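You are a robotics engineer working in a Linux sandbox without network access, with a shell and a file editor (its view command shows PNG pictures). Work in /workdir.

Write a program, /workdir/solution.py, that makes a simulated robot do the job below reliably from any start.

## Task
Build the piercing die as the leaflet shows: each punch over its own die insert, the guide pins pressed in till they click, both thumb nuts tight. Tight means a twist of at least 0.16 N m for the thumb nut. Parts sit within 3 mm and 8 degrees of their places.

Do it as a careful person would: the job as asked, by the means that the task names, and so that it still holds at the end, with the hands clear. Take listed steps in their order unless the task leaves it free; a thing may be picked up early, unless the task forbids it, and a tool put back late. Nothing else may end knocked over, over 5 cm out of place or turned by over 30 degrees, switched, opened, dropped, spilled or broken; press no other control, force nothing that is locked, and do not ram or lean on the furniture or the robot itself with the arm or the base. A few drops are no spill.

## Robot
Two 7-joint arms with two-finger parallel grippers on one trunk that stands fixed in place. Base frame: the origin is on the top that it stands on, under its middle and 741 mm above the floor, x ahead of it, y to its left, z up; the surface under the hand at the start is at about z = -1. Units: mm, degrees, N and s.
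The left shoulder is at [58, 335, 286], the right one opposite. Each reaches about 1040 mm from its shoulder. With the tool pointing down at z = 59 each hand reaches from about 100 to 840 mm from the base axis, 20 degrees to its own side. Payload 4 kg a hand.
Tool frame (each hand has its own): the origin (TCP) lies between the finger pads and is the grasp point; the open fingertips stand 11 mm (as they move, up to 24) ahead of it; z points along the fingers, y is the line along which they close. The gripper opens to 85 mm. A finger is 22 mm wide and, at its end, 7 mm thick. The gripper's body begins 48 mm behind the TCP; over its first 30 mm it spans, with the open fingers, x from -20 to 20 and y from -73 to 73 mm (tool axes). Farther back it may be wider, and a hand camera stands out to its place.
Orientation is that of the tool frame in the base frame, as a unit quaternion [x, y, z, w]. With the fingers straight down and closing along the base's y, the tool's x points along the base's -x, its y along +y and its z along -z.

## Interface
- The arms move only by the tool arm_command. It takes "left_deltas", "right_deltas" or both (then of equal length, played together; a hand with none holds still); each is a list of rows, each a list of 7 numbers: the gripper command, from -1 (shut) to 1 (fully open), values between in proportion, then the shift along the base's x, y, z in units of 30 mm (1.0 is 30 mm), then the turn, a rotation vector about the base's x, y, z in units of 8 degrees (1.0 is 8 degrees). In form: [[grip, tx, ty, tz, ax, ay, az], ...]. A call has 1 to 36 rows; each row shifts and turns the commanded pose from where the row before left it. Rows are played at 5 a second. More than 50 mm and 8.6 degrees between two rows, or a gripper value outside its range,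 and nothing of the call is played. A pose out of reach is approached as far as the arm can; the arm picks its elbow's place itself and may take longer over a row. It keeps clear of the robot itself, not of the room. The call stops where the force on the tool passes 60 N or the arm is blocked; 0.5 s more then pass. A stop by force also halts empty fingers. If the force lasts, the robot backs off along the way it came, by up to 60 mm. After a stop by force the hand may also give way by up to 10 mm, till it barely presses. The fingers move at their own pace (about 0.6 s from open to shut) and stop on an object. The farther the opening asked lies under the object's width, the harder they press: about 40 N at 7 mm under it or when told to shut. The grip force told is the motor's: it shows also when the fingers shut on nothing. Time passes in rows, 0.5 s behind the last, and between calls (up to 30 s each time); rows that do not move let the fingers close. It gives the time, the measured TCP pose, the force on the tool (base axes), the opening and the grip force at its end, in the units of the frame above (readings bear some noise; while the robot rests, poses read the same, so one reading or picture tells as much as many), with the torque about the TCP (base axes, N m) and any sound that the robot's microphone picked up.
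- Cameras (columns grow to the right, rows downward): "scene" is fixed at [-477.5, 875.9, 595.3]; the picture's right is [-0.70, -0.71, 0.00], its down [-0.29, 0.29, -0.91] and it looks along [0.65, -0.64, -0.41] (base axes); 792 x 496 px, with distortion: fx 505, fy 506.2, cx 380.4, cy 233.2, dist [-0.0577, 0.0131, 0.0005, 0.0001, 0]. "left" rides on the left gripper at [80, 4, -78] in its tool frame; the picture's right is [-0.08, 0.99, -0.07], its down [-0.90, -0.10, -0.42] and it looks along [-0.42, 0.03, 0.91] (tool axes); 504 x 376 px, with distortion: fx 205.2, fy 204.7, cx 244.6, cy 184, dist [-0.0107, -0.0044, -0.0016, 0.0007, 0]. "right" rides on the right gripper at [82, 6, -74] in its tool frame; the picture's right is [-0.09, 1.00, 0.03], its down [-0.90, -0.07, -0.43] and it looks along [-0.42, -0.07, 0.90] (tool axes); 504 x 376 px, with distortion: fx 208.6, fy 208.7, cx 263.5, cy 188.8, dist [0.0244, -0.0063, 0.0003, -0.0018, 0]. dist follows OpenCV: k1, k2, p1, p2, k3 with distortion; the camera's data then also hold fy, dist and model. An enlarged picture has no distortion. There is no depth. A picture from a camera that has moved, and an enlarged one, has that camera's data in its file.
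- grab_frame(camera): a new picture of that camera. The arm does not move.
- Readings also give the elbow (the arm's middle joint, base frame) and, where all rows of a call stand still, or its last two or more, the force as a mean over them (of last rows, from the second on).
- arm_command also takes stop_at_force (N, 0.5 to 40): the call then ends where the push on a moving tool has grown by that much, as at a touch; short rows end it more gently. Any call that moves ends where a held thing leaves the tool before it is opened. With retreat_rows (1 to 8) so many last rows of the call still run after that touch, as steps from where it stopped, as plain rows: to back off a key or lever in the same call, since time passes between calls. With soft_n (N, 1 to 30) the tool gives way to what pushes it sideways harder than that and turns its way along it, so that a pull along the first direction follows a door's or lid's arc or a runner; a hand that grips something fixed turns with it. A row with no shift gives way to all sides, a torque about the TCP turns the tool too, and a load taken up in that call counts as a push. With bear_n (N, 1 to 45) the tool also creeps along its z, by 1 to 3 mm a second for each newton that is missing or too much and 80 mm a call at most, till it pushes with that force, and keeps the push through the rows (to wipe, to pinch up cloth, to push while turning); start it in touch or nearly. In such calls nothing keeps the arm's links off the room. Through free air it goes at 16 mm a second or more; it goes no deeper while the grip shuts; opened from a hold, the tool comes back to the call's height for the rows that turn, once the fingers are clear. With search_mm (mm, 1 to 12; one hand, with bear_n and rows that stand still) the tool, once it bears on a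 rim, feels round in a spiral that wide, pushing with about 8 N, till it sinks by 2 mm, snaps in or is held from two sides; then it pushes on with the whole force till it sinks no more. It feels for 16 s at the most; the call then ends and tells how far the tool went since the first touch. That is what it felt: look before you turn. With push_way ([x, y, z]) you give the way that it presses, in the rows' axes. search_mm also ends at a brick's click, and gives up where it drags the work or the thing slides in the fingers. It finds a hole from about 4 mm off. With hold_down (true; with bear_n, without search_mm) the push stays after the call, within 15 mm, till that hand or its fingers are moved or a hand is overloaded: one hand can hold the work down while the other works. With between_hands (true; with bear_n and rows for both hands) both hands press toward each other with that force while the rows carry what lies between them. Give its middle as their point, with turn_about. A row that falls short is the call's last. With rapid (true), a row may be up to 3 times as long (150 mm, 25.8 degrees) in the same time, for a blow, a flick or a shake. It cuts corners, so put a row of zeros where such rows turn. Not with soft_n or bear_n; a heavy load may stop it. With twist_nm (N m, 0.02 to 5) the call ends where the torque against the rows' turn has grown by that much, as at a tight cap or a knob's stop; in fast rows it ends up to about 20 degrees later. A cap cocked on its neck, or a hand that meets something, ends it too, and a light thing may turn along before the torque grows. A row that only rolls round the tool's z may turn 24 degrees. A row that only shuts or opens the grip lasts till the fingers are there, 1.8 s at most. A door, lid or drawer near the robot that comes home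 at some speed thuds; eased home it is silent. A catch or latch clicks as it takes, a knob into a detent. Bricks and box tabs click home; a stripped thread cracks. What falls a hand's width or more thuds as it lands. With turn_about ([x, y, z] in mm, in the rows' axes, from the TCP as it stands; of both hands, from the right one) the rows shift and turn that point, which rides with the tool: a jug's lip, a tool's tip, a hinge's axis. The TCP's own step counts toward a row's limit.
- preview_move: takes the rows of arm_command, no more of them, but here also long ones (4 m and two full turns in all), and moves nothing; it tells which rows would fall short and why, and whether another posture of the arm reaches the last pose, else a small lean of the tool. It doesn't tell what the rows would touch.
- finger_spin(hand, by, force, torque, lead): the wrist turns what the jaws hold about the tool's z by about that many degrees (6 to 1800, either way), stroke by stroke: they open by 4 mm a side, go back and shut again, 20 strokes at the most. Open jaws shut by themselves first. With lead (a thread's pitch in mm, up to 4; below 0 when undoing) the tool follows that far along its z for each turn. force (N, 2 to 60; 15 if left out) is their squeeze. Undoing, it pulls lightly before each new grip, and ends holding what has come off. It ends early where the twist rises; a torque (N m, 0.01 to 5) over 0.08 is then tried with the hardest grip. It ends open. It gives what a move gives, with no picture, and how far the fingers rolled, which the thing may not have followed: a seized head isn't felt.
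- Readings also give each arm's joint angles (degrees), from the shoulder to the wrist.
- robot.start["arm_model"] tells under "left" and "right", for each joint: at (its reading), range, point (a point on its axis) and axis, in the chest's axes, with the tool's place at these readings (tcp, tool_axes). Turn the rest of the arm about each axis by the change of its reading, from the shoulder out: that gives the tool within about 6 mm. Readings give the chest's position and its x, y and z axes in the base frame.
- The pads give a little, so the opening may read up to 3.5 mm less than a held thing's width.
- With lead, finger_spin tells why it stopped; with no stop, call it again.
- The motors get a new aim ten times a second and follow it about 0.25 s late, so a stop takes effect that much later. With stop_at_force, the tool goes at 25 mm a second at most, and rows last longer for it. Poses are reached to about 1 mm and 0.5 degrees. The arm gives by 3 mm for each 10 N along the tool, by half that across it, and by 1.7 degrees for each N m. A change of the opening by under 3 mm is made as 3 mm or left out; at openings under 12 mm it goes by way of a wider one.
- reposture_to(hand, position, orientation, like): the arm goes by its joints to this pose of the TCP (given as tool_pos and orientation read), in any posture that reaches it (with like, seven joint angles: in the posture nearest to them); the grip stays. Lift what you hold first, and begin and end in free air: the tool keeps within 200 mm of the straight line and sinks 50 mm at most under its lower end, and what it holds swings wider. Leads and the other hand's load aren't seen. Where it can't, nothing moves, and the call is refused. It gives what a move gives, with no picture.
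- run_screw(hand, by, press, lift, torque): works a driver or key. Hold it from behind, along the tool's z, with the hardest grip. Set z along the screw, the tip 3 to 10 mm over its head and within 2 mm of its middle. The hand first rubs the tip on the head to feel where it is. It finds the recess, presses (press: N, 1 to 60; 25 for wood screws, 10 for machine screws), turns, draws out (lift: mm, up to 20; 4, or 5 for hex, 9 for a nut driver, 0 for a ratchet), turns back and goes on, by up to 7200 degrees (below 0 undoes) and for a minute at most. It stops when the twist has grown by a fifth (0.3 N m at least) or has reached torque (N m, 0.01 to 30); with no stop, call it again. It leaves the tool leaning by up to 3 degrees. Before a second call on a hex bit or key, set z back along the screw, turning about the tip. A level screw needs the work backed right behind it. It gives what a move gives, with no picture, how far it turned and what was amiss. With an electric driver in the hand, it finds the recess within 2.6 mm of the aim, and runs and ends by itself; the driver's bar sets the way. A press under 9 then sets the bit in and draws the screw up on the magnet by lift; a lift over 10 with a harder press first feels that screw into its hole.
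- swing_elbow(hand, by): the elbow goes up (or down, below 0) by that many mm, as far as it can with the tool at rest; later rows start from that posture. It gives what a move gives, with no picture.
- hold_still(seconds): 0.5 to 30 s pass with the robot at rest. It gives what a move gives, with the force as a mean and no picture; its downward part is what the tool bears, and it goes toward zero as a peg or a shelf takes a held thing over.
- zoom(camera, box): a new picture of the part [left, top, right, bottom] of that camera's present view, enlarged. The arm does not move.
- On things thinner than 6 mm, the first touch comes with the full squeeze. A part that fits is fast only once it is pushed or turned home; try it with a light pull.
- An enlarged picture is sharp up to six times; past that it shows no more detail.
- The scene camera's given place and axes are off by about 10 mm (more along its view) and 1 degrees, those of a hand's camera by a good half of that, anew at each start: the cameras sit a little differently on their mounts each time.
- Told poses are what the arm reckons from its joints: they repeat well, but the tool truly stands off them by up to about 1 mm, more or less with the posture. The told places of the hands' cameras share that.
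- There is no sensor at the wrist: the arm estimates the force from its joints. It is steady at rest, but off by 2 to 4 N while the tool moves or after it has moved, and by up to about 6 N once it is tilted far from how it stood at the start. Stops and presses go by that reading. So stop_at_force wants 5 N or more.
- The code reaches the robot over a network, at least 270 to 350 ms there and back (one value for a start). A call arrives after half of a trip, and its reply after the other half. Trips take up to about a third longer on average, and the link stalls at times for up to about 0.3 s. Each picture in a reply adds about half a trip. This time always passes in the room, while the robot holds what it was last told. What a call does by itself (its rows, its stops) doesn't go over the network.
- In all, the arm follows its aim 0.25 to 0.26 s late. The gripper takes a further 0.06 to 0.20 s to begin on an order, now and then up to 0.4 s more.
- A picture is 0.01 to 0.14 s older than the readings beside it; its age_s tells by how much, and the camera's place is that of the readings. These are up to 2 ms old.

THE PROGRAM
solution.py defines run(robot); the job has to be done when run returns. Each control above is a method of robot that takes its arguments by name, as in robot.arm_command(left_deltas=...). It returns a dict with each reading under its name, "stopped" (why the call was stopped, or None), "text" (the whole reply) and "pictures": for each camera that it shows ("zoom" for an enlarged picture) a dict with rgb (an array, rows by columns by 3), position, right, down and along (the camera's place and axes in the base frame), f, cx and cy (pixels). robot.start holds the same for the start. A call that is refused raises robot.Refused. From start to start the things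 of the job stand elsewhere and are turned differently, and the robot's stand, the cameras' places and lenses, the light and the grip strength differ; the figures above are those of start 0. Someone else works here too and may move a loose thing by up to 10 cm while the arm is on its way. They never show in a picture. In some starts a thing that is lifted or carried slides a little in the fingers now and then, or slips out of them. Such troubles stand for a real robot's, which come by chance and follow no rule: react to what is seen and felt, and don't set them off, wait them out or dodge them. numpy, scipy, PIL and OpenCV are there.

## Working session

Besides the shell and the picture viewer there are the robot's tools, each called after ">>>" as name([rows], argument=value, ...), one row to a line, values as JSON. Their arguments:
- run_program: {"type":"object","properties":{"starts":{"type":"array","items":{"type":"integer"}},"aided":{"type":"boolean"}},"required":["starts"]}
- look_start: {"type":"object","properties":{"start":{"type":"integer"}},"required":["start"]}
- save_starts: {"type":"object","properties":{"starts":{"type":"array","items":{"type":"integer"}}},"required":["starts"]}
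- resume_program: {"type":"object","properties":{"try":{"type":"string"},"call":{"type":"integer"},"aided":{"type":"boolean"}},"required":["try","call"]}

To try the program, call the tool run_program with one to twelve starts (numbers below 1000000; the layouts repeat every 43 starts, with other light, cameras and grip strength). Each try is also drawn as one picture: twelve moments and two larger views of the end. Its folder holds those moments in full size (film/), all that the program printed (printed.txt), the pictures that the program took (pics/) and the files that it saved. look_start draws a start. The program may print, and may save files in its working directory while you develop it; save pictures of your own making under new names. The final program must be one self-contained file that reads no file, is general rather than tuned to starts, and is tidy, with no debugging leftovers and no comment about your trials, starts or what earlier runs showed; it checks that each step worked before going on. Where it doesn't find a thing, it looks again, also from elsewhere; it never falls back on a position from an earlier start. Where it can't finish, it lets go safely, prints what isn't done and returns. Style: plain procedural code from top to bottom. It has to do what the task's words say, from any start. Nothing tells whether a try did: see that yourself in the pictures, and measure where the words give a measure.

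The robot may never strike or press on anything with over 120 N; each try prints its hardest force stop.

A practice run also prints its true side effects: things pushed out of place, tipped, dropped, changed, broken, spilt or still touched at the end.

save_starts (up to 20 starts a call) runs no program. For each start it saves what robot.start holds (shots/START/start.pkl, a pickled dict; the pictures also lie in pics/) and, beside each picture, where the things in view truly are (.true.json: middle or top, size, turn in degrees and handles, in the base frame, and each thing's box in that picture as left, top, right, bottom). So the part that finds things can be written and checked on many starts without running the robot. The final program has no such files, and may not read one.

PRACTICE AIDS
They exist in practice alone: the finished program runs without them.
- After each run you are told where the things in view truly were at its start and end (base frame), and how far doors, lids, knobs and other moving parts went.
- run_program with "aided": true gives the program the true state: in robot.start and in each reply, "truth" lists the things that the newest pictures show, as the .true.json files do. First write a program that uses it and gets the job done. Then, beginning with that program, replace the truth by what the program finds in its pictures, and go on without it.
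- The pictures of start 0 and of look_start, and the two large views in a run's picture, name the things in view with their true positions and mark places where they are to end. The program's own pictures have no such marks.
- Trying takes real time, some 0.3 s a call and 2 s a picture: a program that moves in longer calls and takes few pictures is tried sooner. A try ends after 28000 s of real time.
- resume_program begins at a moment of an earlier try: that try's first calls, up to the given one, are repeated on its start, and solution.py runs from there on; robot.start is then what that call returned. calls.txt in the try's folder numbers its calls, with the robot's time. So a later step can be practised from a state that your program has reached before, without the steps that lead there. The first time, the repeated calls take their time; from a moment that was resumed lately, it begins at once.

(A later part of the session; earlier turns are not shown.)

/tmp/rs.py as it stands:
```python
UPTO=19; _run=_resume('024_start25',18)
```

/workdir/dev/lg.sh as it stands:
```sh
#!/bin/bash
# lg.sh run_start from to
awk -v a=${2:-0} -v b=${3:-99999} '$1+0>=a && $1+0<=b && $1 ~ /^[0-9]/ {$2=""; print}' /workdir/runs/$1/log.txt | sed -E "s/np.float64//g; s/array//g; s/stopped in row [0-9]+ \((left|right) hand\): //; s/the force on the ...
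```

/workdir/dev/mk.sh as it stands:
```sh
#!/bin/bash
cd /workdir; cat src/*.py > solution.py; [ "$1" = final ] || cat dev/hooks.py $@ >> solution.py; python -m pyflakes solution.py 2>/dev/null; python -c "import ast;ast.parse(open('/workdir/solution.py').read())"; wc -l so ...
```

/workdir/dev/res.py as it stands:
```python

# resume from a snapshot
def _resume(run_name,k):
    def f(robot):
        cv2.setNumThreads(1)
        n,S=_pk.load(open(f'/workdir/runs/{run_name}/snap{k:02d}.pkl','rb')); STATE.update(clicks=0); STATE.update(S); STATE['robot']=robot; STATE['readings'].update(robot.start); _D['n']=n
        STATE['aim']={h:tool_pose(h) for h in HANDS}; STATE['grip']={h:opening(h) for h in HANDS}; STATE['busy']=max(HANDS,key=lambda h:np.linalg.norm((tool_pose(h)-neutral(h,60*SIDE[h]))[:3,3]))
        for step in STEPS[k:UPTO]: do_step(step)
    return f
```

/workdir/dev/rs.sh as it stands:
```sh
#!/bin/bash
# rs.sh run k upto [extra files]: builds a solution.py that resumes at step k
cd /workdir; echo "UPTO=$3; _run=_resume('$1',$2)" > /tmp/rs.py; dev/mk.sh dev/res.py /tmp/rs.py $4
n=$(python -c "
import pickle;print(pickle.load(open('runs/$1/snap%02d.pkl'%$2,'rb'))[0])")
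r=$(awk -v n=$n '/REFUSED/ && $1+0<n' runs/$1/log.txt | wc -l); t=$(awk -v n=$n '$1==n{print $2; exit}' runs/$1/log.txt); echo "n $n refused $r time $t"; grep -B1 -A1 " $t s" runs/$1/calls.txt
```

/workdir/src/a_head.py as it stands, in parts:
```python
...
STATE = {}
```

>>> resume_program(try="024_start25", call=878)

```text
start 25: the program ran to its end; ended at 2426 s after 62 calls; force stops 0; side effects: none; picture: runs/026_start25/film.png
truly, at the start (base frame, mm): die shoe middle [272.0, 75.0, 51.0], turned 75.0 degrees; small round die insert middle [189.0, 350.0, 7.0], turned -44.0 degrees; small round piercing punch middle [194.0, 480.0, 22.0], turned 62.0 degrees; square die insert middle [315.0, 439.0, 19.0], turned -148.0 degrees; square piercing punch middle [316.0, 398.0, 34.0], turned -8.0 degrees; large round die insert middle [156.0, -323.0, 19.0], turned -57.0 degrees; large round piercing punch middle [321.0, 322.0, 34.0], turned -97.0 degrees; pillar spacer middle [409.0, 497.0, 16.0], turned 19.0 degrees; urethane spring middle [242.0, 446.0, 20.0], turned -28.0 degrees; pillar spacer middle [184.0, 426.0, 4.0], turned -48.0 degrees; urethane spring middle [442.0, 546.0, 20.0], turned 169.0 degrees; pillar collar middle [208.0, -92.0, 2.0], turned -1.0 degrees; stripper plate middle [225.0, -259.0, 20.0], turned 88.0 degrees; punch holder plate middle [324.0, -258.0, 21.0], turned 83.0 degrees; backing plate middle [405.0, -246.0, 20.0], turned 86.0 degrees; guide pin middle [526.0, 507.0, 15.0], turned 73.0 degrees
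truly, at the end (base frame, mm): die shoe middle [272.0, 75.0, 51.0], turned 75.0 degrees; urethane spring middle [252.0, -1.0, 54.0], turned -100.0 degrees; urethane spring middle [293.0, 149.0, 54.0], turned -174.0 degrees; stripper plate middle [272.0, 75.0, 38.0], turned 75.0 degrees; punch holder plate middle [272.0, 75.0, 72.0], turned 74.0 degrees; backing plate middle [272.0, 75.0, 93.0], turned 75.0 degrees; guide pin middle [323.0, 101.0, 21.0], turned -65.0 degrees; thumb nut middle [293.0, 150.0, 105.0], turned -139.0 degrees; guide pin middle [302.0, 26.0, 21.0], turned -177.0 degrees; thumb nut middle [251.0, -1.0, 105.0], turned 37.0 degrees; piercing die leaflet middle [598.0, 67.0, 128.0], turned -96.0 degrees; taping board middle [244.0, 249.0, -142.0], turned -96.0 degrees; die parts board middle [394.0, 441.0, 17.0], turned -89.0 degrees; die plates board middle [304.0, -256.0, 6.0], turned -97.0 degrees; lifting eye middle [130.0, 260.0, -235.0], turned -96.0 degrees; riser ribs board middle [244.0, 249.0, -263.0], turned -96.0 degrees
```

```bash
cd /workdir; dev/lg.sh 026_start25 | cut -c1-150
```

```text
849 > screw_on left (thumb nut (78 0 87) 89)
850 . fin {'by': 1800 'torque': 0.25} [293.4 150.4 133.8] F [0.7 -1.0 -0.5] w 43.6 fingers rolled: 900.0 strokes: 6
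851 . fin {'by': 1800 'torque': 0.25} [293.2 149.6 133.4] F [1.1 0.0 1.2] w 42.8 fingers rolled: 900.0 strokes: 6
852 . fin {'by': 1800 'torque': 0.25} [293.9 149.8 134.0] F [-0.5 0.2 -0.9] w 42.4 fingers rolled: 900.0 strokes: 6
853 . fin {'by': 1800 'torque': 0.25} [293.9 150.3 132.8] F [0.8 0.0 0.0] w 42.8 fingers rolled: 900.0 strokes: 6
853 spin left 1800 4 -> False
854 shoe v854 True <shoe [272.7 74.1 17.1 h74.5] m0.88/512>
855 seen_in_place (thumb nut (78 0 87) 89) 10 -> None
856 . arm {saf8} [293.6 150.3 124.9] F [0.3 0.1 0.0] w 42.8
858 . arm {saf12} [294.0 150.3 139.8] F [0.7 0.0 -0.4] w 28.4
858 < screw_on -> False
861 check_grip left -> True <thumb nut [-0.0 -0.0 19.6 t180.0 h-0.0] m0.26/100>
862 shoe v862 True <shoe [272.9 74.1 17.3 h74.5] m0.84/599>
864 check_grip left -> True <thumb nut [-2.0 -0.0 19.7 t171.6 h-0.0] m0.37/102>
865 shoe v865 True <shoe [272.7 74.2 17.3 h74.5] m0.88/530>
869 check_grip left -> True <thumb nut [-2.2 0.1 19.7 t171.6 h0.0] m0.29/100>
870 shoe v870 True <shoe [272.5 74.4 17.5 h74.5] m0.83/570>
871 > put_down left ([433.9 437.1 14.0 h0.0])
875 check_grip left -> True <thumb nut [-2.1 -0.1 19.7 t171.6 h-0.0] m0.31/100>
877 check_grip left -> True <thumb nut [-2.0 -0.1 19.7 t171.7 h-0.0] m0.37/102>
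878 . arm {saf6} [438.9 436.9 32.8] F [-0.3 -1.2 0.1] w 28.4 TOUCH
879 . arm {saf6} [439.2 436.9 32.7] F [-0.4 -1.4 2.6] w 28.4
881 < put_down -> None
881 > do_step (thumb nut (78 0 87) 89)
881 > fit_part <thumb nut [434.3 437.1 13.5 t0.2 h0.1] m0.37/102> (thumb nut (78 0 87) 89) fn
886 recheck (v886) -> True <thumb nut [436.2 436.6 14.0 h4.0] m0.84/165>
888 . arm {saf8} [436.1 436.6 33.1] F [-0.5 0.2 -0.5] w 41.6
889 recheck (v886 v889) -> True <thumb nut [436.0 436.5 14.0 h14.0] m0.85/327>
892 < pick_up -> <plan left c2.8 w29 gap12 grip[0.0 -0.0 19.4 t180.0 h-0.0] target[293.3 149.6 104.5 h-32.0]> cpu1
896 check_grip left -> True <thumb nut [-0.6 -0.1 18.6 t179.9 h0.0] m0.71/100>
897 shoe v897 True <shoe [272.7 74.6 17.7 h74.4] m0.60/686>
899 check_grip left -> True <thumb nut [-0.0 -0.3 18.7 t179.7 h0.0] m0.70/102>
900 shoe v900 True <shoe [272.7 74.2 17.8 h74.5] m0.65/625>
901 > screw_on left (thumb nut (78 0 87) 89)
902 . arm {saf6} [293.1 150.0 129.8] F [0.0 0.3 -0.9] w 28.4 TOUCH
903 . arm {saf6} [293.1 150.0 129.8] F [-0.4 -0.3 -0.2] w 28.4 TOUCH
904 . fin {'by': 1800 'torque': 0.25} [293.4 149.7 125.8] F [1.0 -1.3 -1.5] w 42.4 fingers rolled: 970.0 strokes: 6
905 . fin {'by': 1800 'torque': 0.25} [293.6 150.2 122.8] F [-0.5 -1.3 0.9] w 42.4 fingers rolled: 900.0 strokes: 6
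906 . fin {'by': 1800 'torque': 0.25} [293.4 149.8 122.4] F [1.1 0.1 -1.4] w 43.2 fingers rolled: 270.0 strokes: 4 stopped: the twist at the wrist ros
906 spin left 1800 4 -> True
907 . fin {'by': 90 'torque': 0.4} [293.3 149.7 121.7] F [1.0 0.9 -1.2] w 43.6 fingers rolled: 22.0 strokes: 2 stopped: the twist at the wrist rose to
907 spin left 90 2 -> True
908 shoe v908 True <shoe [272.7 74.4 17.9 h74.5] m0.90/628>
909 seen_in_place (thumb nut (78 0 87) 89) 10 -> <thumb nut [78.2 0.0 87.7 t0.6 h-0.9] m0.86/160>
909 < screw_on -> True
911 < fit_part -> True cpu3
911 END cpu 7 MB 101 built 19
```

```bash
cd /workdir; cat > /tmp/x.py <<'E'
_ds=do_step
def do_step(step):
    STATE['loose']=[]; STATE['leads']=[np.r_[293,150,100]]; _ds(step)
E
dev/rs.sh 024_start25 18 19 /tmp/x.py | head -1
```

```text
1994 solution.py
```

>>> resume_program(try="024_start25", call=926)

```text
start 25: the program ran to its end; ended at 2925 s after 60 calls; force stops 0; side effects: none; picture: runs/027_start25/film.png
truly, at the start (base frame, mm): die shoe middle [272.0, 75.0, 51.0], turned 75.0 degrees; small round die insert middle [189.0, 350.0, 7.0], turned -44.0 degrees; small round piercing punch middle [194.0, 480.0, 22.0], turned 62.0 degrees; square die insert middle [315.0, 439.0, 19.0], turned -148.0 degrees; square piercing punch middle [316.0, 398.0, 34.0], turned -8.0 degrees; large round die insert middle [156.0, -323.0, 19.0], turned -57.0 degrees; large round piercing punch middle [321.0, 322.0, 34.0], turned -97.0 degrees; pillar spacer middle [409.0, 497.0, 16.0], turned 19.0 degrees; urethane spring middle [242.0, 446.0, 20.0], turned -28.0 degrees; pillar spacer middle [184.0, 426.0, 4.0], turned -48.0 degrees; urethane spring middle [442.0, 546.0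, 20.0], turned 169.0 degrees; pillar collar middle [208.0, -92.0, 2.0], turned -1.0 degrees; stripper plate middle [225.0, -259.0, 20.0], turned 88.0 degrees; punch holder plate middle [324.0, -258.0, 21.0], turned 83.0 degrees; backing plate middle [405.0, -246.0, 20.0], turned 86.0 degrees; guide pin middle [526.0, 507.0, 15.0], turned 73.0 degrees
truly, at the end (base frame, mm): die shoe middle [269.0, 69.0, 51.0], turned 76.0 degrees; urethane spring middle [250.0, -7.0, 54.0], turned -99.0 degrees; urethane spring middle [288.0, 145.0, 54.0], turned -173.0 degrees; stripper plate middle [269.0, 69.0, 38.0], turned 76.0 degrees; punch holder plate middle [269.0, 69.0, 72.0], turned 76.0 degrees; backing plate middle [269.0, 69.0, 93.0], turned 76.0 degrees; guide pin middle [319.0, 96.0, 21.0], turned -64.0 degrees; thumb nut middle [288.0, 145.0, 105.0], turned 31.0 degrees; guide pin middle [300.0, 21.0, 21.0], turned -176.0 degrees; thumb nut middle [249.0, -6.0, 105.0], turned 38.0 degrees; piercing die leaflet middle [598.0, 67.0, 128.0], turned -96.0 degrees; orange t-shirt middle [289.0, 773.0, 37.0], its own corners (two of the hem, then the upper outer ends) [[180.0, 783.0, 3.0], [307.0, 783.0, -3.0], [183.0, 678.0, 7.0], [218.0, 848.0, -3.0]], the middle of its top edge [405.0, 742.0, 1.0], 13% lying open; taping board middle [244.0, 249.0, -142.0], turned -96.0 degrees; die parts board middle [394.0, 442.0, 17.0], turned -89.0 degrees; die plates board middle [304.0, -256.0, 6.0], turned -97.0 degrees; lifting eye middle [130.0, 260.0, -235.0], turned -96.0 degrees
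```

```bash
cd /workdir; dev/lg.sh 027_start25 | grep -v "shoe v" | cut -c1-190 | head -60
```

```text
849 > do_step (thumb nut (78 0 87) 89)
849 > seek
874 locate_shoe (v860 v852 v868) -> True <shoe [270.4 72.6 17.4 h75.4] m0.52/2442>
874 find_parts (v852 v860 v868) (thumb nut) (113 -70) (473 370) 0.5 -> () missing []
874 < seek -> None cpu3
874 > fit_part <thumb nut [288.4 144.8 109.9 h-3.5] m0.82/336> (thumb nut (78 0 87) 89) fn
878 recheck (v878) -> True <thumb nut [288.0 144.8 110.6 h3.0] m0.88/166>
881 recheck (v881) -> True <thumb nut [288.3 144.3 110.3 h-6.9] m0.90/163>
883 . arm {saf8} [288.3 144.4 129.1] F [1.3 0.8 1.8] w 41.6
884 recheck (v881 v884) -> True <thumb nut [288.2 144.4 110.6 h63.0] m0.88/328> cpu1
887 . arm {saf12} [288.0 144.6 129.3] F [1.3 0.6 2.0] w 30.0 TOUCH
888 . arm {saf12} [288.0 144.5 129.3] F [1.2 0.5 1.9] w 30.0 TOUCH
889 . fin {'by': -1800} [288.1 143.8 137.0] F [-0.2 0.4 -1.3] w 30.0 fingers rolled: -730.0 strokes: 5 stopped: it has come off its thread and is still held
889 spin right -1800 5 -> False
891 < pick_up -> <plan right c2.0 w29 gap12 grip[0.0 -0.0 19.4 t180.0 h-0.0] target[290.0 148.1 104.4 h-61.1]> cpu3
894 check_grip right -> True <thumb nut [-0.1 0.1 18.8 t179.7 h0.0] m0.78/105>
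897 check_grip right -> True <thumb nut [0.1 0.4 18.8 t179.6 h0.0] m0.76/105>
899 > screw_on right (thumb nut (78 0 87) 89)
900 . arm {saf6} [288.3 144.4 132.1] F [-0.5 1.1 1.6] w 30.0 TOUCH
901 . arm {saf6} [288.3 144.4 132.1] F [-0.4 1.2 1.6] w 30.0 TOUCH
902 . fin {'by': 1800 'torque': 0.25} [288.0 144.6 128.9] F [0.9 0.2 2.4] w 44.8 fingers rolled: 790.0 strokes: 5
903 . fin {'by': 1800 'torque': 0.25} [287.9 143.9 126.3] F [1.2 0.6 0.7] w 44.4 fingers rolled: 900.0 strokes: 6
904 . fin {'by': 1800 'torque': 0.25} [288.2 144.8 126.0] F [-0.6 -0.2 1.1] w 44.4 fingers rolled: 475.0 strokes: 5 stopped: the twist at the wrist rose to the torque ask
904 spin right 1800 4 -> True
905 . fin {'by': 90 'torque': 0.4} [288.3 144.6 125.8] F [0.1 0.2 1.5] w 44.8 fingers rolled: 22.0 strokes: 2 stopped: the twist at the wrist rose to the torque asked for
905 spin right 90 2 -> True
907 seen_in_place (thumb nut (78 0 87) 89) 10 -> <thumb nut [78.1 0.0 88.4 t0.6 h1.0] m0.83/162>
907 < screw_on -> True
909 < fit_part -> True cpu5
909 END cpu 9 MB 153 built 19
```

```bash
cd /workdir; F='> put_down\|< put_down\|< set_aside\|locate_shoe\|> seek\|< seek\|> set_aside\|shoe v'; dev/lg.sh 024_start17 478 549 | grep -v "$F" | cut -c1-175; echo; dev/lg.sh 024_start21 350 392 | grep -v "$F" | cut -c1-175; echo;  dev/lg.sh 022_start8 680 750 | grep -v "$F" | cut -c1-175
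```

```text
478 . arm {saf7} [164.7 -173.2 61.6] F [1.3 0.0 3.6] w 0.0
479 . arm {'bear_n': 10 'soft_n': 2} [164.8 -173.6 59.9] F [1.2 1.5 9.7] w 0.0
480 . arm {'bear_n': 16 'soft_n': 2} [163.9 -172.3 55.2] F [-0.3 1.9 14.6] w 0.0 heard: snap
485 seen_in_place (guide pin (-39 -42 3) 0) 6.4 -> <guide pin [-39.1 -42.0 3.5 t0.2 h0.0] m1.01/118>
485 < fit_part -> True cpu1
485 > do_step (guide pin (39 -42 3) 0)
485 > fit_part <guide pin [443.7 232.1 12.0 t90.0 h119.2] m0.78/546> (guide pin (39 -42 3) 0) fn
491 recheck (v491) -> True <guide pin [444.3 229.0 12.0 t90.0 h119.9] m0.89/150>
493 . arm {saf8} [426.8 218.7 31.0] F [-1.1 -3.2 -1.0] w 26.4
494 recheck (v491 v494) -> True <guide pin [444.2 229.1 12.0 t90.0 h119.5] m0.89/297>
497 < pick_up -> <plan right c22.3 w14 gap12 grip[-2.0 -0.0 27.8 t142.0 h-0.0] target[183.1 -248.7 24.8 h43.6]>
501 check_grip right -> True <guide pin [-2.7 -0.1 27.7 t142.2 h-0.0] m0.92/100>
504 check_grip right -> True <guide pin [-1.8 -0.3 27.9 t142.3 h-0.0] m0.95/100>
507 . arm {saf9} [197.3 -236.2 47.3] F [3.4 0.4 7.5] w 13.9
508 . arm {'bear_n': 10 'soft_n': 2} [197.0 -236.0 46.7] F [3.5 0.9 10.2] w 13.9
510 . arm {saf9} [197.0 -236.1 46.6] F [4.1 1.0 9.6] w 13.9
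514 seen_in_place (guide pin (39 -42 3) 0) 6.6 -> None
514 < fit_part -> False cpu1
539 find_parts (v517 v525 v533) (guide pin) (3.4 -468.7) (363.4 -28.7) 0.5 -> () missing []
539 > fit_part <guide pin [186.2 -249.6 29.2 t7.8 h-0.0] m0.74/352> (guide pin (39 -42 3) 0) fn
543 recheck (v543) -> True <guide pin [185.3 -250.3 26.1 t12.7 h-1.5] m0.91/141>
545 . arm {saf8} [194.6 -242.8 51.7] F [1.0 1.1 2.1] w 26.4
546 recheck (v543 v546) -> True <guide pin [185.7 -249.6 27.2 t10.7 h65.9] m1.09/282>
549 < pick_up -> <plan right c12.0 w14 gap12 grip[4.5 -0.0 27.8 t142.0 h-0.0] target[183.5 -248.5 18.6 h58.5]>

351 > fit_part <guide pin [440.4 39.9 -0.9 t89.8 h-54.6] m0.93/75> (guide pin (39 -42 3) 0) fn
357 recheck (v357) -> True <guide pin [438.5 39.0 -3.8 t90.0 h21.5] m0.73/153>
359 . arm {saf8} [446.2 19.9 15.2] F [1.4 -0.5 -0.1] w 26.5
360 recheck (v357 v360) -> True <guide pin [438.5 39.0 -3.8 t90.0 h-162.7] m0.53/297>
364 < pick_up -> None
364 < fit_part -> False
391 find_parts (v368 v376 v385) (guide pin) (258.5 -181.0) (618.5 259.0) 0.5 -> () missing []
391 > fit_part <guide pin [425.6 106.7 -3.9 t90.0 h6.4] m0.53/408> (guide pin (39 -42 3) 0) fn

680 . arm {saf9} [279.7 53.6 138.5] F [3.0 1.8 2.0] w 18.1 TOUCH
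681 . arm {'bear_n': 10 'search_mm': 3.5} [279.4 54.5 137.9] F [-0.2 -1.8 5.8] w 18.1 went: [-0.4 0.6 -0.5]
683 . arm {saf9} [280.0 55.3 138.0] F [1.5 1.1 1.0] w 18.1 TOUCH
684 . arm {saf9} [279.8 55.2 138.2] F [1.3 2.4 1.7] w 18.1 TOUCH
687 check_grip left -> True <square punch [-7.3 -0.1 31.8 t140.2 h0.1] m0.94/27>
690 . arm {saf8} [281.5 53.8 138.7] F [0.3 1.4 3.4] w 18.1 TOUCH
690 travel left [281.3 53.7 135.6 t140.2 h-130.8] -> False
690 < line_up -> False
693 check_grip left -> True <square punch [-7.0 -0.1 31.9 t140.1 h0.1] m0.92/28>
696 check_grip left -> True <square punch [-7.3 -0.1 31.8 t140.2 h0.1] m0.94/28>
699 . arm {saf9} [282.5 54.4 137.9] F [1.9 1.0 1.6] w 18.1 TOUCH
700 . arm {saf9} [282.0 54.1 138.1] F [2.3 0.8 2.4] w 18.1 TOUCH
701 . arm {'bear_n': 10 'soft_n': 2} [282.3 54.3 138.0] F [1.7 2.1 9.2] w 18.1
703 . arm {saf9} [282.4 54.5 138.0] F [1.5 0.3 2.5] w 18.1 TOUCH
704 . arm {saf9} [282.3 54.8 138.0] F [1.3 1.1 2.2] w 18.1 TOUCH
705 . arm {'bear_n': 10 'search_mm': 2} [283.5 56.9 126.9] F [1.7 2.2 3.1] w 18.1 went: [1.1 2.1 -11.4] SANK
707 . arm {saf9} [283.7 56.9 126.7] F [1.8 2.5 2.8] w 18.1 TOUCH
708 . arm {saf9} [283.8 57.0 126.6] F [1.7 2.6 3.1] w 18.1 TOUCH
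709 . arm {'bear_n': 10 'search_mm': 3.5} [283.7 56.4 119.7] F [0.7 1.1 3.4] w 18.1 went: [0.0 -0.5 -6.4] SANK
711 . arm {saf9} [283.7 56.4 119.2] F [0.4 0.9 2.6] w 18.1 TOUCH
712 . arm {saf9} [283.6 56.1 117.6] F [1.2 1.2 2.7] w 18.1 TOUCH
713 . arm {saf9} [283.5 55.8 112.9] F [0.9 2.0 3.0] w 18.1 TOUCH
714 . arm {saf9} [283.3 55.8 112.1] F [0.8 2.0 2.2] w 18.1 TOUCH
719 check_grip left -> True <square punch [-7.0 -0.1 31.9 t140.1 h0.1] m0.83/28>
721 check_grip left -> True <square punch [-6.6 -0.1 31.8 t142.9 h0.1] m0.91/28>
722 . arm {saf6} [298.8 411.9 32.3] F [0.6 -0.9 2.5] w 18.1 TOUCH
723 . arm {saf6} [299.3 411.8 31.7] F [1.1 -1.2 2.9] w 18.1 TOUCH
724 . arm {saf6} [299.0 412.0 31.2] F [0.4 -1.6 1.7] w 18.1 TOUCH
725 . arm {saf6} [298.6 412.1 31.2] F [0.7 -2.0 2.0] w 18.1 TOUCH
727 < fit_part -> False cpu2
727 > fit_part <square punch [318.4 392.4 14.6 t84.5 h134.9] m0.91/28> (square punch (0 0 44.5) 59) fn
730 recheck (v730) -> True <square punch [324.3 386.3 13.7 t84.4 h136.3] m0.63/181>
730 < pick_up -> None
730 < fit_part -> False
730 access_to_spot <square punch [324.3 386.3 13.7 t84.4 h136.3] m0.63/181> fn inf -> fn cpu7
735 recheck (v735) -> True <square punch [324.9 385.8 13.9 t84.4 h134.0] m0.72/217>
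737 . arm {saf8} [311.7 398.7 35.4] F [1.2 1.1 0.3] w 30.0
738 recheck (v735 v738) -> True <square punch [324.8 385.7 13.9 t84.4 h134.9] m0.75/432>
741 < pick_up -> <plan left c6.9 w18 gap12 grip[-20.8 -0.0 20.0 t90.0 h-0.0] target[420.0 -20.0 3.3 t90.0 h-67.5]> cpu2
745 check_grip left -> True <square punch [-21.1 -0.5 19.5 t90.6 h0.3] m0.83/151>
747 check_grip left -> True <square punch [-20.6 -0.6 19.7 t90.5 h0.8] m0.80/148>
748 . arm {saf6} [427.9 -40.3 22.8] F [-1.7 2.4 0.4] w 18.1 TOUCH
749 . arm {saf6} [427.9 -40.2 22.8] F [-2.1 2.3 3.5] w 18.1
```

```bash
cd /workdir/dev; python fake.py | tail -1; cd ..; dev/mk.sh
```

```text
The die is built.
1981 solution.py
```

>>> run_program(starts=[63,26,27,28,29,30,31,32])

```text
start 63: the program ran to its end; ended at 1999 s after 871 calls; force stops 0; side effects: none; picture: runs/028_start63/film.png
truly, at the start (base frame, mm): die shoe middle [324.0, 117.0, 49.0], turned -172.0 degrees; small round die insert middle [151.0, 590.0, 17.0], turned 154.0 degrees; small round piercing punch middle [218.0, 648.0, 32.0], turned 142.0 degrees; square die insert middle [325.0, 423.0, 5.0], turned -95.0 degrees; square piercing punch middle [223.0, 548.0, 32.0], turned -58.0 degrees; large round die insert middle [263.0, 400.0, 5.0], turned -164.0 degrees; large round piercing punch middle [308.0, 529.0, 32.0], turned 6.0 degrees; pillar spacer middle [101.0, 571.0, 2.0], turned -11.0 degrees; urethane spring middle [275.0, 622.0, 18.0], turned -111.0 degrees; pillar collar middle [83.0, -62.0, 0.0], turned 78.0 degrees; pillar spacer middle [164.0, 414.0, 2.0], turned 54.0 degrees; urethane spring middle [506.0, 597.0, 6.0], turned 86.0 degrees; stripper plate middle [302.0, -116.0, 18.0], turned 86.0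 degrees; punch holder plate middle [402.0, -119.0, 19.0], turned 96.0 degrees; backing plate middle [485.0, -100.0, 18.0], turned 76.0 degrees; guide pin middle [495.0, 508.0, 6.0], turned 3.0 degrees
truly, at the end (base frame, mm): die shoe middle [323.0, 117.0, 49.0], turned -172.0 degrees; square die insert middle [324.0, 117.0, 15.0], turned -172.0 degrees; square piercing punch middle [323.0, 117.0, 60.0], turned -81.0 degrees; large round die insert middle [284.0, 112.0, 15.0], turned 158.0 degrees; large round piercing punch middle [284.0, 112.0, 60.0], turned -7.0 degrees; urethane spring middle [246.0, 106.0, 52.0], turned -179.0 degrees; urethane spring middle [401.0, 128.0, 52.0], turned 118.0 degrees; stripper plate middle [324.0, 117.0, 36.0], turned -172.0 degrees; punch holder plate middle [324.0, 117.0, 70.0], turned -172.0 degrees; backing plate middle [323.0, 118.0, 91.0], turned 8.0 degrees; guide pin middle [356.0, 164.0, 19.0], turned 17.0 degrees; thumb nut middle [246.0, 107.0, 103.0], turned 86.0 degrees; guide pin middle [279.0, 154.0, 19.0], turned 102.0 degrees; thumb nut middle [401.0, 128.0, 103.0], turned -116.0 degrees; die parts board middle [316.0, 563.0, 15.0], turned -86.0 degrees; orange t-shirt middle [158.0, 883.0, 35.0], its own corners (two of the hem, then the upper outer ends) [[49.0, 873.0, 1.0], [174.0, 896.0, -5.0], [71.0, 771.0, 5.0], [75.0, 944.0, -5.0]], the middle of its top edge [278.0, 873.0, -1.0], 13% lying open
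The die is built.

start 26: the program ran to its end; ended at 2190 s after 988 calls; force stops 0; side effects: none; picture: runs/028_start26/film.png
truly, at the start (base frame, mm): die shoe middle [300.0, -96.0, 48.0], turned -118.0 degrees; small round die insert middle [165.0, 88.0, 3.0], turned 160.0 degrees; small round piercing punch middle [130.0, 129.0, 19.0], turned 151.0 degrees; square die insert middle [270.0, 237.0, 16.0], turned -76.0 degrees; square piercing punch middle [266.0, 190.0, 31.0], turned 119.0 degrees; large round die insert middle [332.0, 245.0, 16.0], turned -115.0 degrees; large round piercing punch middle [318.0, 169.0, 31.0], turned -137.0 degrees; urethane spring middle [196.0, 194.0, 17.0], turned -87.0 degrees; pillar spacer middle [465.0, 217.0, 13.0], turned 107.0 degrees; urethane spring middle [319.0, 324.0, 17.0], turned 178.0 degrees; pillar collar middle [171.0, -353.0, -1.0], turned 59.0 degrees; stripper plate middle [380.0, -470.0, 17.0], turned 81.0 degrees; punch holder plate middle [469.0, -464.0, 18.0], turned 81.0 degrees; backing plate middle [288.0, -465.0, 17.0], turned 90.0 degrees; guide pin middle [209.0, 347.0, 12.0], turned 80.0 degrees; thumb nut middle [208.0, -420.0, 12.0], turned 112.0 degrees
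truly, at the end (base frame, mm): die shoe middle [300.0, -96.0, 48.0], turned -118.0 degrees; square die insert middle [300.0, -96.0, 14.0], turned -118.0 degrees; square piercing punch middle [300.0, -97.0, 59.0], turned -118.0 degrees; large round die insert middle [281.0, -131.0, 14.0], turned -122.0 degrees; large round piercing punch middle [281.0, -131.0, 59.0], turned -139.0 degrees; pillar spacer middle [336.0, -27.0, 23.0], turned 132.0 degrees; urethane spring middle [263.0, -165.0, 51.0], turned -177.0 degrees; stripper plate middle [300.0, -96.0, 35.0], turned -118.0 degrees; punch holder plate middle [300.0, -96.0, 69.0], turned -118.0 degrees; backing plate middle [300.0, -96.0, 90.0], turned -118.0 degrees; thumb nut middle [337.0, -27.0, 102.0], turned 125.0 degrees; guide pin middle [281.0, -42.0, 18.0], turned 148.0 degrees; thumb nut middle [263.0, -165.0, 102.0], turned -121.0 degrees; orange t-shirt middle [179.0, 557.0, 34.0], its own corners (two of the hem, then the upper outer ends) [[69.0, 553.0, 0.0], [196.0, 570.0, -6.0], [87.0, 450.0, 3.0], [99.0, 622.0, -6.0]], the middle of its top edge [298.0, 542.0, -2.0], 13% lying open; shop rag middle [519.0, 660.0, 163.0], its own corners [[467.0, 724.0, 155.0], [536.0, 738.0, 156.0], [641.0, 651.0, 181.0], [483.0, 538.0, 157.0]], 53% lying open; die plates board middle [355.0, -460.0, 3.0], turned -93.0 degrees
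The die is built.

start 27: the program ran to its end; ended at 2852 s after 1708 calls; force stops 18, the hardest at 118 N; side effects: table rag on the floor; table rag was pushed out of place; picture: runs/028_start27/film.png
truly, at the start (base frame, mm): die shoe middle [235.0, 24.0, 45.0], turned -168.0 degrees; small round die insert middle [152.0, 295.0, 1.0], turned 116.0 degrees; small round piercing punch middle [171.0, 346.0, 17.0], turned -171.0 degrees; square die insert middle [323.0, 368.0, 13.0], turned -138.0 degrees; square piercing punch middle [253.0, 241.0, 17.0], turned 53.0 degrees; large round die insert middle [311.0, 243.0, 1.0], turned -75.0 degrees; large round piercing punch middle [357.0, 303.0, 29.0], turned -85.0 degrees; pillar spacer middle [172.0, 243.0, -2.0], turned 16.0 degrees; urethane spring middle [381.0, 269.0, 15.0], turned 70.0 degrees; pillar collar middle [235.0, 365.0, 9.0], turned 180.0 degrees; pillar spacer middle [168.0, -235.0, 10.0], turned -161.0 degrees; urethane spring middle [221.0, 487.0, 15.0], turned 160.0 degrees; pillar collar middle [-6.0, -394.0, -3.0], turned 157.0 degrees; stripper plate middle [413.0, -307.0, 14.0], turned -80.0 degrees; punch holder plate middle [272.0, -339.0, 15.0], turned 118.0 degrees; backing plate middle [358.0, -312.0, 14.0], turned -82.0 degrees
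truly, at the end (base frame, mm): die shoe middle [235.0, 24.0, 45.0], turned -168.0 degrees; small round piercing punch middle [274.0, 32.0, 57.0], turned -177.0 degrees; square die insert middle [235.0, 24.0, 11.0], turned 102.0 degrees; square piercing punch middle [235.0, 25.0, 57.0], turned 12.0 degrees; large round die insert middle [196.0, 17.0, 11.0], turned -103.0 degrees; large round piercing punch middle [197.0, 16.0, 57.0], turned -84.0 degrees; pillar spacer middle [312.0, 40.0, 20.0], turned 19.0 degrees; urethane spring middle [311.0, 40.0, 49.0], turned -15.0 degrees; pillar collar middle [311.0, 40.0, 78.0], turned 101.0 degrees; urethane spring middle [159.0, 9.0, 49.0], turned 142.0 degrees; pillar collar middle [-6.0, -394.0, -3.0], turned 157.0 degrees; stripper plate middle [235.0, 25.0, 32.0], turned -168.0 degrees; punch holder plate middle [235.0, 24.0, 66.0], turned -168.0 degrees; backing plate middle [358.0, -312.0, 14.0], turned -82.0 degrees; guide pin middle [188.0, 58.0, 15.0], turned -29.0 degrees; thumb nut middle [98.0, -195.0, -3.0], turned -24.0 degrees
Stopped: the collar would not go into its place. Not fitted: collar, backing plate, thumb nut, thumb nut

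start 28: the program ran to its end; ended at 2031 s after 950 calls; force stops 0; side effects: none; picture: runs/028_start28/film.png
truly, at the start (base frame, mm): die shoe middle [257.0, 113.0, 54.0], turned -60.0 degrees; small round die insert middle [288.0, 602.0, 22.0], turned 103.0 degrees; small round piercing punch middle [258.0, 425.0, 38.0], turned -129.0 degrees; square die insert middle [371.0, 379.0, 10.0], turned 4.0 degrees; square piercing punch middle [422.0, 377.0, 26.0], turned -87.0 degrees; large round die insert middle [344.0, 503.0, 22.0], turned -105.0 degrees; large round piercing punch middle [410.0, 506.0, 38.0], turned -153.0 degrees; pillar spacer middle [250.0, 519.0, 7.0], turned 22.0 degrees; urethane spring middle [513.0, 534.0, 24.0], turned -16.0 degrees; pillar collar middle [202.0, -69.0, 6.0], turned 176.0 degrees; pillar spacer middle [389.0, 635.0, 19.0], turned -96.0 degrees; urethane spring middle [486.0, 614.0, 24.0], turned -53.0 degrees; stripper plate middle [467.0, -171.0, 23.0], turned 81.0 degrees; punch holder plate middle [322.0, -178.0, 24.0], turned -103.0 degrees; backing plate middle [393.0, -191.0, 23.0], turned -101.0 degrees; guide pin middle [442.0, 447.0, 18.0], turned -52.0 degrees
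truly, at the end (base frame, mm): die shoe middle [257.0, 113.0, 54.0], turned -59.0 degrees; small round die insert middle [238.0, 147.0, 20.0], turned 87.0 degrees; small round piercing punch middle [238.0, 147.0, 66.0], turned 149.0 degrees; square die insert middle [258.0, 113.0, 20.0], turned -59.0 degrees; square piercing punch middle [258.0, 113.0, 66.0], turned -149.0 degrees; large round die insert middle [278.0, 79.0, 20.0], turned 129.0 degrees; large round piercing punch middle [278.0, 78.0, 66.0], turned -155.0 degrees; pillar spacer middle [217.0, 180.0, 29.0], turned -5.0 degrees; urethane spring middle [218.0, 180.0, 58.0], turned -94.0 degrees; pillar collar middle [218.0, 181.0, 87.0], turned 100.0 degrees; pillar spacer middle [297.0, 46.0, 29.0], turned -115.0 degrees; urethane spring middle [297.0, 46.0, 58.0], turned -56.0 degrees; stripper plate middle [258.0, 113.0, 41.0], turned -60.0 degrees; punch holder plate middle [257.0, 113.0, 75.0], turned -59.0 degrees; backing plate middle [258.0, 113.0, 97.0], turned -60.0 degrees; guide pin middle [241.0, 58.0, 24.0], turned -167.0 degrees
The die is built.

start 29: the program ran to its end; ended at 2019 s after 885 calls; force stops 1, the hardest at 66 N; side effects: none; picture: runs/028_start29/film.png
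truly, at the start (base frame, mm): die shoe middle [293.0, -83.0, 53.0], turned -41.0 degrees; small round die insert middle [167.0, 104.0, 9.0], turned -110.0 degrees; small round piercing punch middle [258.0, 352.0, 37.0], turned -118.0 degrees; square die insert middle [271.0, 234.0, 21.0], turned 170.0 degrees; square piercing punch middle [232.0, 142.0, 37.0], turned -8.0 degrees; large round die insert middle [259.0, 110.0, 9.0], turned -64.0 degrees; large round piercing punch middle [329.0, 102.0, 25.0], turned -6.0 degrees; pillar spacer middle [127.0, 169.0, 6.0], turned -6.0 degrees; urethane spring middle [345.0, 298.0, 23.0], turned -85.0 degrees; pillar spacer middle [112.0, 220.0, 6.0], turned -19.0 degrees; urethane spring middle [300.0, 406.0, 11.0], turned 174.0 degrees; pillar collar middle [285.0, -458.0, 17.0], turned -70.0 degrees; stripper plate middle [457.0, -405.0, 22.0], turned 91.0 degrees; punch holder plate middle [377.0, -414.0, 23.0], turned 99.0 degrees; backing plate middle [532.0, -400.0, 22.0], turned -86.0 degrees; guide pin middle [411.0, 318.0, 17.0], turned 5.0 degrees
truly, at the end (base frame, mm): die shoe middle [293.0, -83.0, 53.0], turned -41.0 degrees; small round piercing punch middle [263.0, -58.0, 65.0], turned -179.0 degrees; square die insert middle [293.0, -83.0, 19.0], turned 50.0 degrees; square piercing punch middle [292.0, -83.0, 65.0], turned -131.0 degrees; large round die insert middle [323.0, -109.0, 19.0], turned -58.0 degrees; large round piercing punch middle [323.0, -109.0, 65.0], turned -2.0 degrees; pillar spacer middle [234.0, -32.0, 28.0], turned 41.0 degrees; urethane spring middle [234.0, -32.0, 57.0], turned -18.0 degrees; pillar spacer middle [352.0, -134.0, 28.0], turned -3.0 degrees; urethane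 spring middle [352.0, -133.0, 57.0], turned 41.0 degrees; stripper plate middle [292.0, -83.0, 40.0], turned -41.0 degrees; punch holder plate middle [293.0, -83.0, 74.0], turned -40.0 degrees; backing plate middle [292.0, -83.0, 96.0], turned -40.0 degrees; guide pin middle [236.0, -89.0, 23.0], turned -19.0 degrees; thumb nut middle [352.0, -134.0, 108.0], turned 180.0 degrees; guide pin middle [295.0, -140.0, 23.0], turned 23.0 degrees
The die is built.

start 30: the program ran to its end; ended at 1990 s after 865 calls; force stops 0; side effects: none; picture: runs/028_start30/film.png
truly, at the start (base frame, mm): die shoe middle [231.0, -87.0, 52.0], turned 149.0 degrees; small round die insert middle [310.0, 344.0, 20.0], turned 12.0 degrees; small round piercing punch middle [141.0, 333.0, 23.0], turned 139.0 degrees; square die insert middle [162.0, 305.0, 20.0], turned 86.0 degrees; square piercing punch middle [300.0, 192.0, 35.0], turned -138.0 degrees; large round die insert middle [226.0, -404.0, 20.0], turned 133.0 degrees; large round piercing punch middle [300.0, 227.0, 35.0], turned -155.0 degrees; urethane spring middle [166.0, 345.0, 21.0], turned 9.0 degrees; pillar collar middle [176.0, -273.0, 3.0], turned -143.0 degrees; pillar spacer middle [241.0, 313.0, 17.0], turned -60.0 degrees; urethane spring middle [457.0, 330.0, 21.0], turned -143.0 degrees; pillar collar middle [223.0, -317.0, 15.0], turned 133.0 degrees; stripper plate middle [475.0, -370.0, 21.0], turned -83.0 degrees; punch holder plate middle [295.0, -393.0, 22.0], turned -93.0 degrees; backing plate middle [382.0, -372.0, 21.0], turned 97.0 degrees; guide pin middle [328.0, 449.0, 4.0], turned -65.0 degrees
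truly, at the end (base frame, mm): die shoe middle [231.0, -87.0, 52.0], turned 149.0 degrees; small round die insert middle [264.0, -107.0, 18.0], turned 175.0 degrees; square piercing punch middle [231.0, -87.0, 63.0], turned 148.0 degrees; large round piercing punch middle [196.0, -67.0, 63.0], turned -156.0 degrees; urethane spring middle [297.0, -127.0, 55.0], turned 25.0 degrees; urethane spring middle [164.0, -47.0, 55.0], turned -151.0 degrees; stripper plate middle [230.0, -87.0, 39.0], turned 149.0 degrees; punch holder plate middle [231.0, -87.0, 73.0], turned 149.0 degrees; backing plate middle [231.0, -87.0, 94.0], turned 149.0 degrees; guide pin middle [219.0, -31.0, 22.0], turned 123.0 degrees; thumb nut middle [164.0, -47.0, 106.0], turned -132.0 degrees; guide pin middle [286.0, -71.0, 22.0], turned 55.0 degrees; thumb nut middle [297.0, -128.0, 106.0], turned -82.0 degrees; orange t-shirt middle [157.0, 612.0, 38.0], its own corners (two of the hem, then the upper outer ends) [[48.0, 604.0, 4.0], [173.0, 625.0, -2.0], [69.0, 501.0, 8.0], [74.0, 674.0, -2.0]], the middle of its top edge [277.0, 601.0, 2.0], 13% lying open; shop rag middle [493.0, 727.0, 168.0], its own corners [[438.0, 789.0, 159.0], [507.0, 805.0, 160.0], [615.0, 722.0, 186.0], [461.0, 603.0, 161.0]], 53% lying open; die plates board middle [367.0, -387.0, 7.0], turned -87.0 degrees
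The die is built.

start 31: the program ran to its end; ended at 1928 s after 859 calls; force stops 0; side effects: none; picture: runs/028_start31/film.png
truly, at the start (base frame, mm): die shoe middle [309.0, 14.0, 52.0], turned -42.0 degrees; small round piercing punch middle [313.0, 240.0, 36.0], turned -53.0 degrees; square die insert middle [480.0, 404.0, 20.0], turned 8.0 degrees; square piercing punch middle [273.0, 201.0, 36.0], turned -118.0 degrees; large round die insert middle [218.0, -257.0, 20.0], turned 74.0 degrees; large round piercing punch middle [408.0, 229.0, 36.0], turned 175.0 degrees; pillar spacer middle [170.0, 392.0, 5.0], turned -70.0 degrees; urethane spring middle [532.0, 376.0, 22.0], turned 77.0 degrees; pillar spacer middle [330.0, 206.0, 17.0], turned 60.0 degrees; urethane spring middle [287.0, 287.0, 22.0], turned -86.0 degrees; stripper plate middle [296.0, -387.0, 21.0], turned 81.0 degrees; punch holder plate middle [358.0, -394.0, 22.0], turned 80.0 degrees; backing plate middle [421.0, -401.0, 21.0], turned 83.0 degrees; guide pin middle [493.0, 269.0, 16.0], turned -88.0 degrees; guide pin middle [388.0, 410.0, 16.0], turned -124.0 degrees; thumb nut middle [380.0, 282.0, 16.0], turned 23.0 degrees
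truly, at the end (base frame, mm): die shoe middle [309.0, 14.0, 52.0], turned -42.0 degrees; square die insert middle [309.0, 14.0, 18.0], turned -42.0 degrees; large round piercing punch middle [339.0, -12.0, 64.0], turned -177.0 degrees; urethane spring middle [367.0, -37.0, 56.0], turned 27.0 degrees; stripper plate middle [308.0, 15.0, 39.0], turned -41.0 degrees; punch holder plate middle [309.0, 15.0, 73.0], turned -41.0 degrees; backing plate middle [309.0, 15.0, 95.0], turned -41.0 degrees; guide pin middle [252.0, 9.0, 22.0], turned 42.0 degrees; thumb nut middle [367.0, -37.0, 106.0], turned 60.0 degrees; guide pin middle [310.0, -43.0, 22.0], turned -60.0 degrees; thumb nut middle [250.0, 66.0, 106.0], turned 105.0 degrees; orange t-shirt middle [279.0, 643.0, 38.0], its own corners (two of the hem, then the upper outer ends) [[170.0, 650.0, 5.0], [297.0, 654.0, -2.0], [176.0, 546.0, 8.0], [206.0, 716.0, -2.0]], the middle of its top edge [396.0, 615.0, 2.0], 13% lying open; die plates board middle [338.0, -390.0, 7.0], turned -100.0 degrees; shop rag middle [628.0, 709.0, 168.0], its own corners [[583.0, 779.0, 159.0], [653.0, 785.0, 160.0], [748.0, 687.0, 186.0], [579.0, 591.0, 162.0]], 53% lying open
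The die is built.

start 32: the program ran to its end; ended at 1744 s after 789 calls; force stops 0; side effects: none; picture: runs/028_start32/film.png
truly, at the start (base frame, mm): die shoe middle [295.0, 148.0, 49.0], turned -147.0 degrees; small round die insert middle [263.0, 509.0, 17.0], turned -10.0 degrees; small round piercing punch middle [206.0, 547.0, 20.0], turned 56.0 degrees; square die insert middle [357.0, 356.0, 5.0], turned -137.0 degrees; square piercing punch middle [399.0, 412.0, 32.0], turned 133.0 degrees; large round die insert middle [358.0, 546.0, 17.0], turned 151.0 degrees; large round piercing punch middle [286.0, 362.0, 20.0], turned -21.0 degrees; pillar spacer middle [225.0, 420.0, 14.0], turned -57.0 degrees; urethane spring middle [264.0, 617.0, 18.0], turned -161.0 degrees; pillar spacer middle [180.0, 487.0, 2.0], turned -94.0 degrees; urethane spring middle [524.0, 574.0, 18.0], turned -76.0 degrees; stripper plate middle [381.0, -208.0, 18.0], turned -100.0 degrees; punch holder plate middle [470.0, -210.0, 19.0], turned -113.0 degrees; backing plate middle [290.0, -204.0, 18.0], turned 68.0 degrees; guide pin middle [524.0, 495.0, 13.0], turned -92.0 degrees; thumb nut middle [137.0, -118.0, 1.0], turned -1.0 degrees
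truly, at the end (base frame, mm): die shoe middle [295.0, 148.0, 49.0], turned -147.0 degrees; small round die insert middle [328.0, 169.0, 15.0], turned -155.0 degrees; small round piercing punch middle [328.0, 169.0, 60.0], turned -34.0 degrees; square die insert middle [296.0, 148.0, 15.0], turned 123.0 degrees; square piercing punch middle [295.0, 148.0, 60.0], turned 123.0 degrees; large round die insert middle [262.0, 126.0, 15.0], turned 126.0 degrees; large round piercing punch middle [262.0, 126.0, 60.0], turned -47.0 degrees; pillar spacer middle [361.0, 191.0, 24.0], turned -119.0 degrees; urethane spring middle [230.0, 106.0, 52.0], turned 179.0 degrees; pillar collar middle [360.0, 191.0, 81.0], turned 132.0 degrees; pillar spacer middle [230.0, 106.0, 24.0], turned -155.0 degrees; urethane spring middle [361.0, 190.0, 52.0], turned -80.0 degrees; pillar collar middle [229.0, 106.0, 81.0], turned -7.0 degrees; stripper plate middle [295.0, 149.0, 36.0], turned -147.0 degrees; punch holder plate middle [295.0, 148.0, 70.0], turned -147.0 degrees; backing plate middle [295.0, 148.0, 91.0], turned -147.0 degrees
The die is built.
```

```bash
cd /workdir; python dev/an.py '028*' | cut -c1-900
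```

```text
028_start26 seek@145 | small insert: set_aside@170 retry@196 set_aside@196 | guide pin: set_aside@404 set_aside@469 | spring: no_recheck@619 retry@619 seek@619 | thumb nut: set_aside@886 set_aside@936 | END cpu 192 MB 210 built 19
028_start27 seek@145 | guide pin: set_aside@784 no_recheck@790 seek@790 set_aside@1007 | holder plate: no_shoe@1194 no_shoe@1196 no_shoe@1208 | small punch: unseen@1280 retry@1280 seek@1280 set_aside@1305 | square punch: SLIP@1361 no_travel@1361 no_line_up@1361 retry@1363 seek@1363 | collar: set_aside@1460 STOP(stopped in row 8 (left hand): the force on the tool passed its limit a)@1463 no_travel@1463 retry@1463 set_aside@1463 STOP(stopped in row 8 (left hand): the force on the tool passed its limit a)@1466 no_travel@1466 retry@1466 set_aside@1466 no_travel@1467 retry@1467 set_aside@1467 STOP(stopped (left hand): the arm was blocked (hand on something outside);)@1468 no_travel@1468 retry@1468 set_aside@1468 no_recheck@1473 seek@1473 set_aside@1652 STOP(stopped in row 6 (left hand): the force on the tool passed its limit a)@1660 no_travel@1660 STOP(stopped in row 9 (left hand): the force 
028_start28 seek@146 | guide pin: set_aside@275 set_aside@340 shove@340 seek@349 set_aside@374 SLIP@386 no_travel@386 seek@388 set_aside@412 SLIP@424 no_travel@424 seek@426 set_aside@450 SLIP@483 no_travel@483 no_line_up@483 retry@485 seek@485 | collar: SLIP@787 no_travel@787 no_line_up@787 retry@789 seek@789 | END cpu 143 MB 210 built 19
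028_start29 seek@145 | guide pin: set_aside@259 set_aside@326 | spacer: SLIP@432 retry@434 seek@434 | spring: STOP(stopped in row 7 (left hand): the force on the tool passed its limit a)@548 no_travel@548 retry@548 set_aside@548 | thumb nut: set_aside@771 set_aside@822 | END cpu 175 MB 209 built 19
028_start30 seek@145 | square insert: set_aside@214 | guide pin: set_aside@342 refused@375 set_aside@408 refused@441 | thumb nut: set_aside@778 | END cpu 164 MB 213 built 19
028_start31 seek@145 | guide pin: set_aside@289 set_aside@356 | spacer: retry@436 | collar: no_shoe@703 refused@704 refused@716 | thumb nut: set_aside@796 | END cpu 143 MB 207 built 19
028_start32 seek@145 | guide pin: set_aside@344 | thumb nut: set_aside@737 | END cpu 107 MB 211 built 19
028_start63 seek@145 | guide pin: set_aside@275 set_aside@275 set_aside@296 set_aside@313 shove@313 seek@321 set_aside@346 | spring: retry@590 | END cpu 178 MB 211 built 19
```

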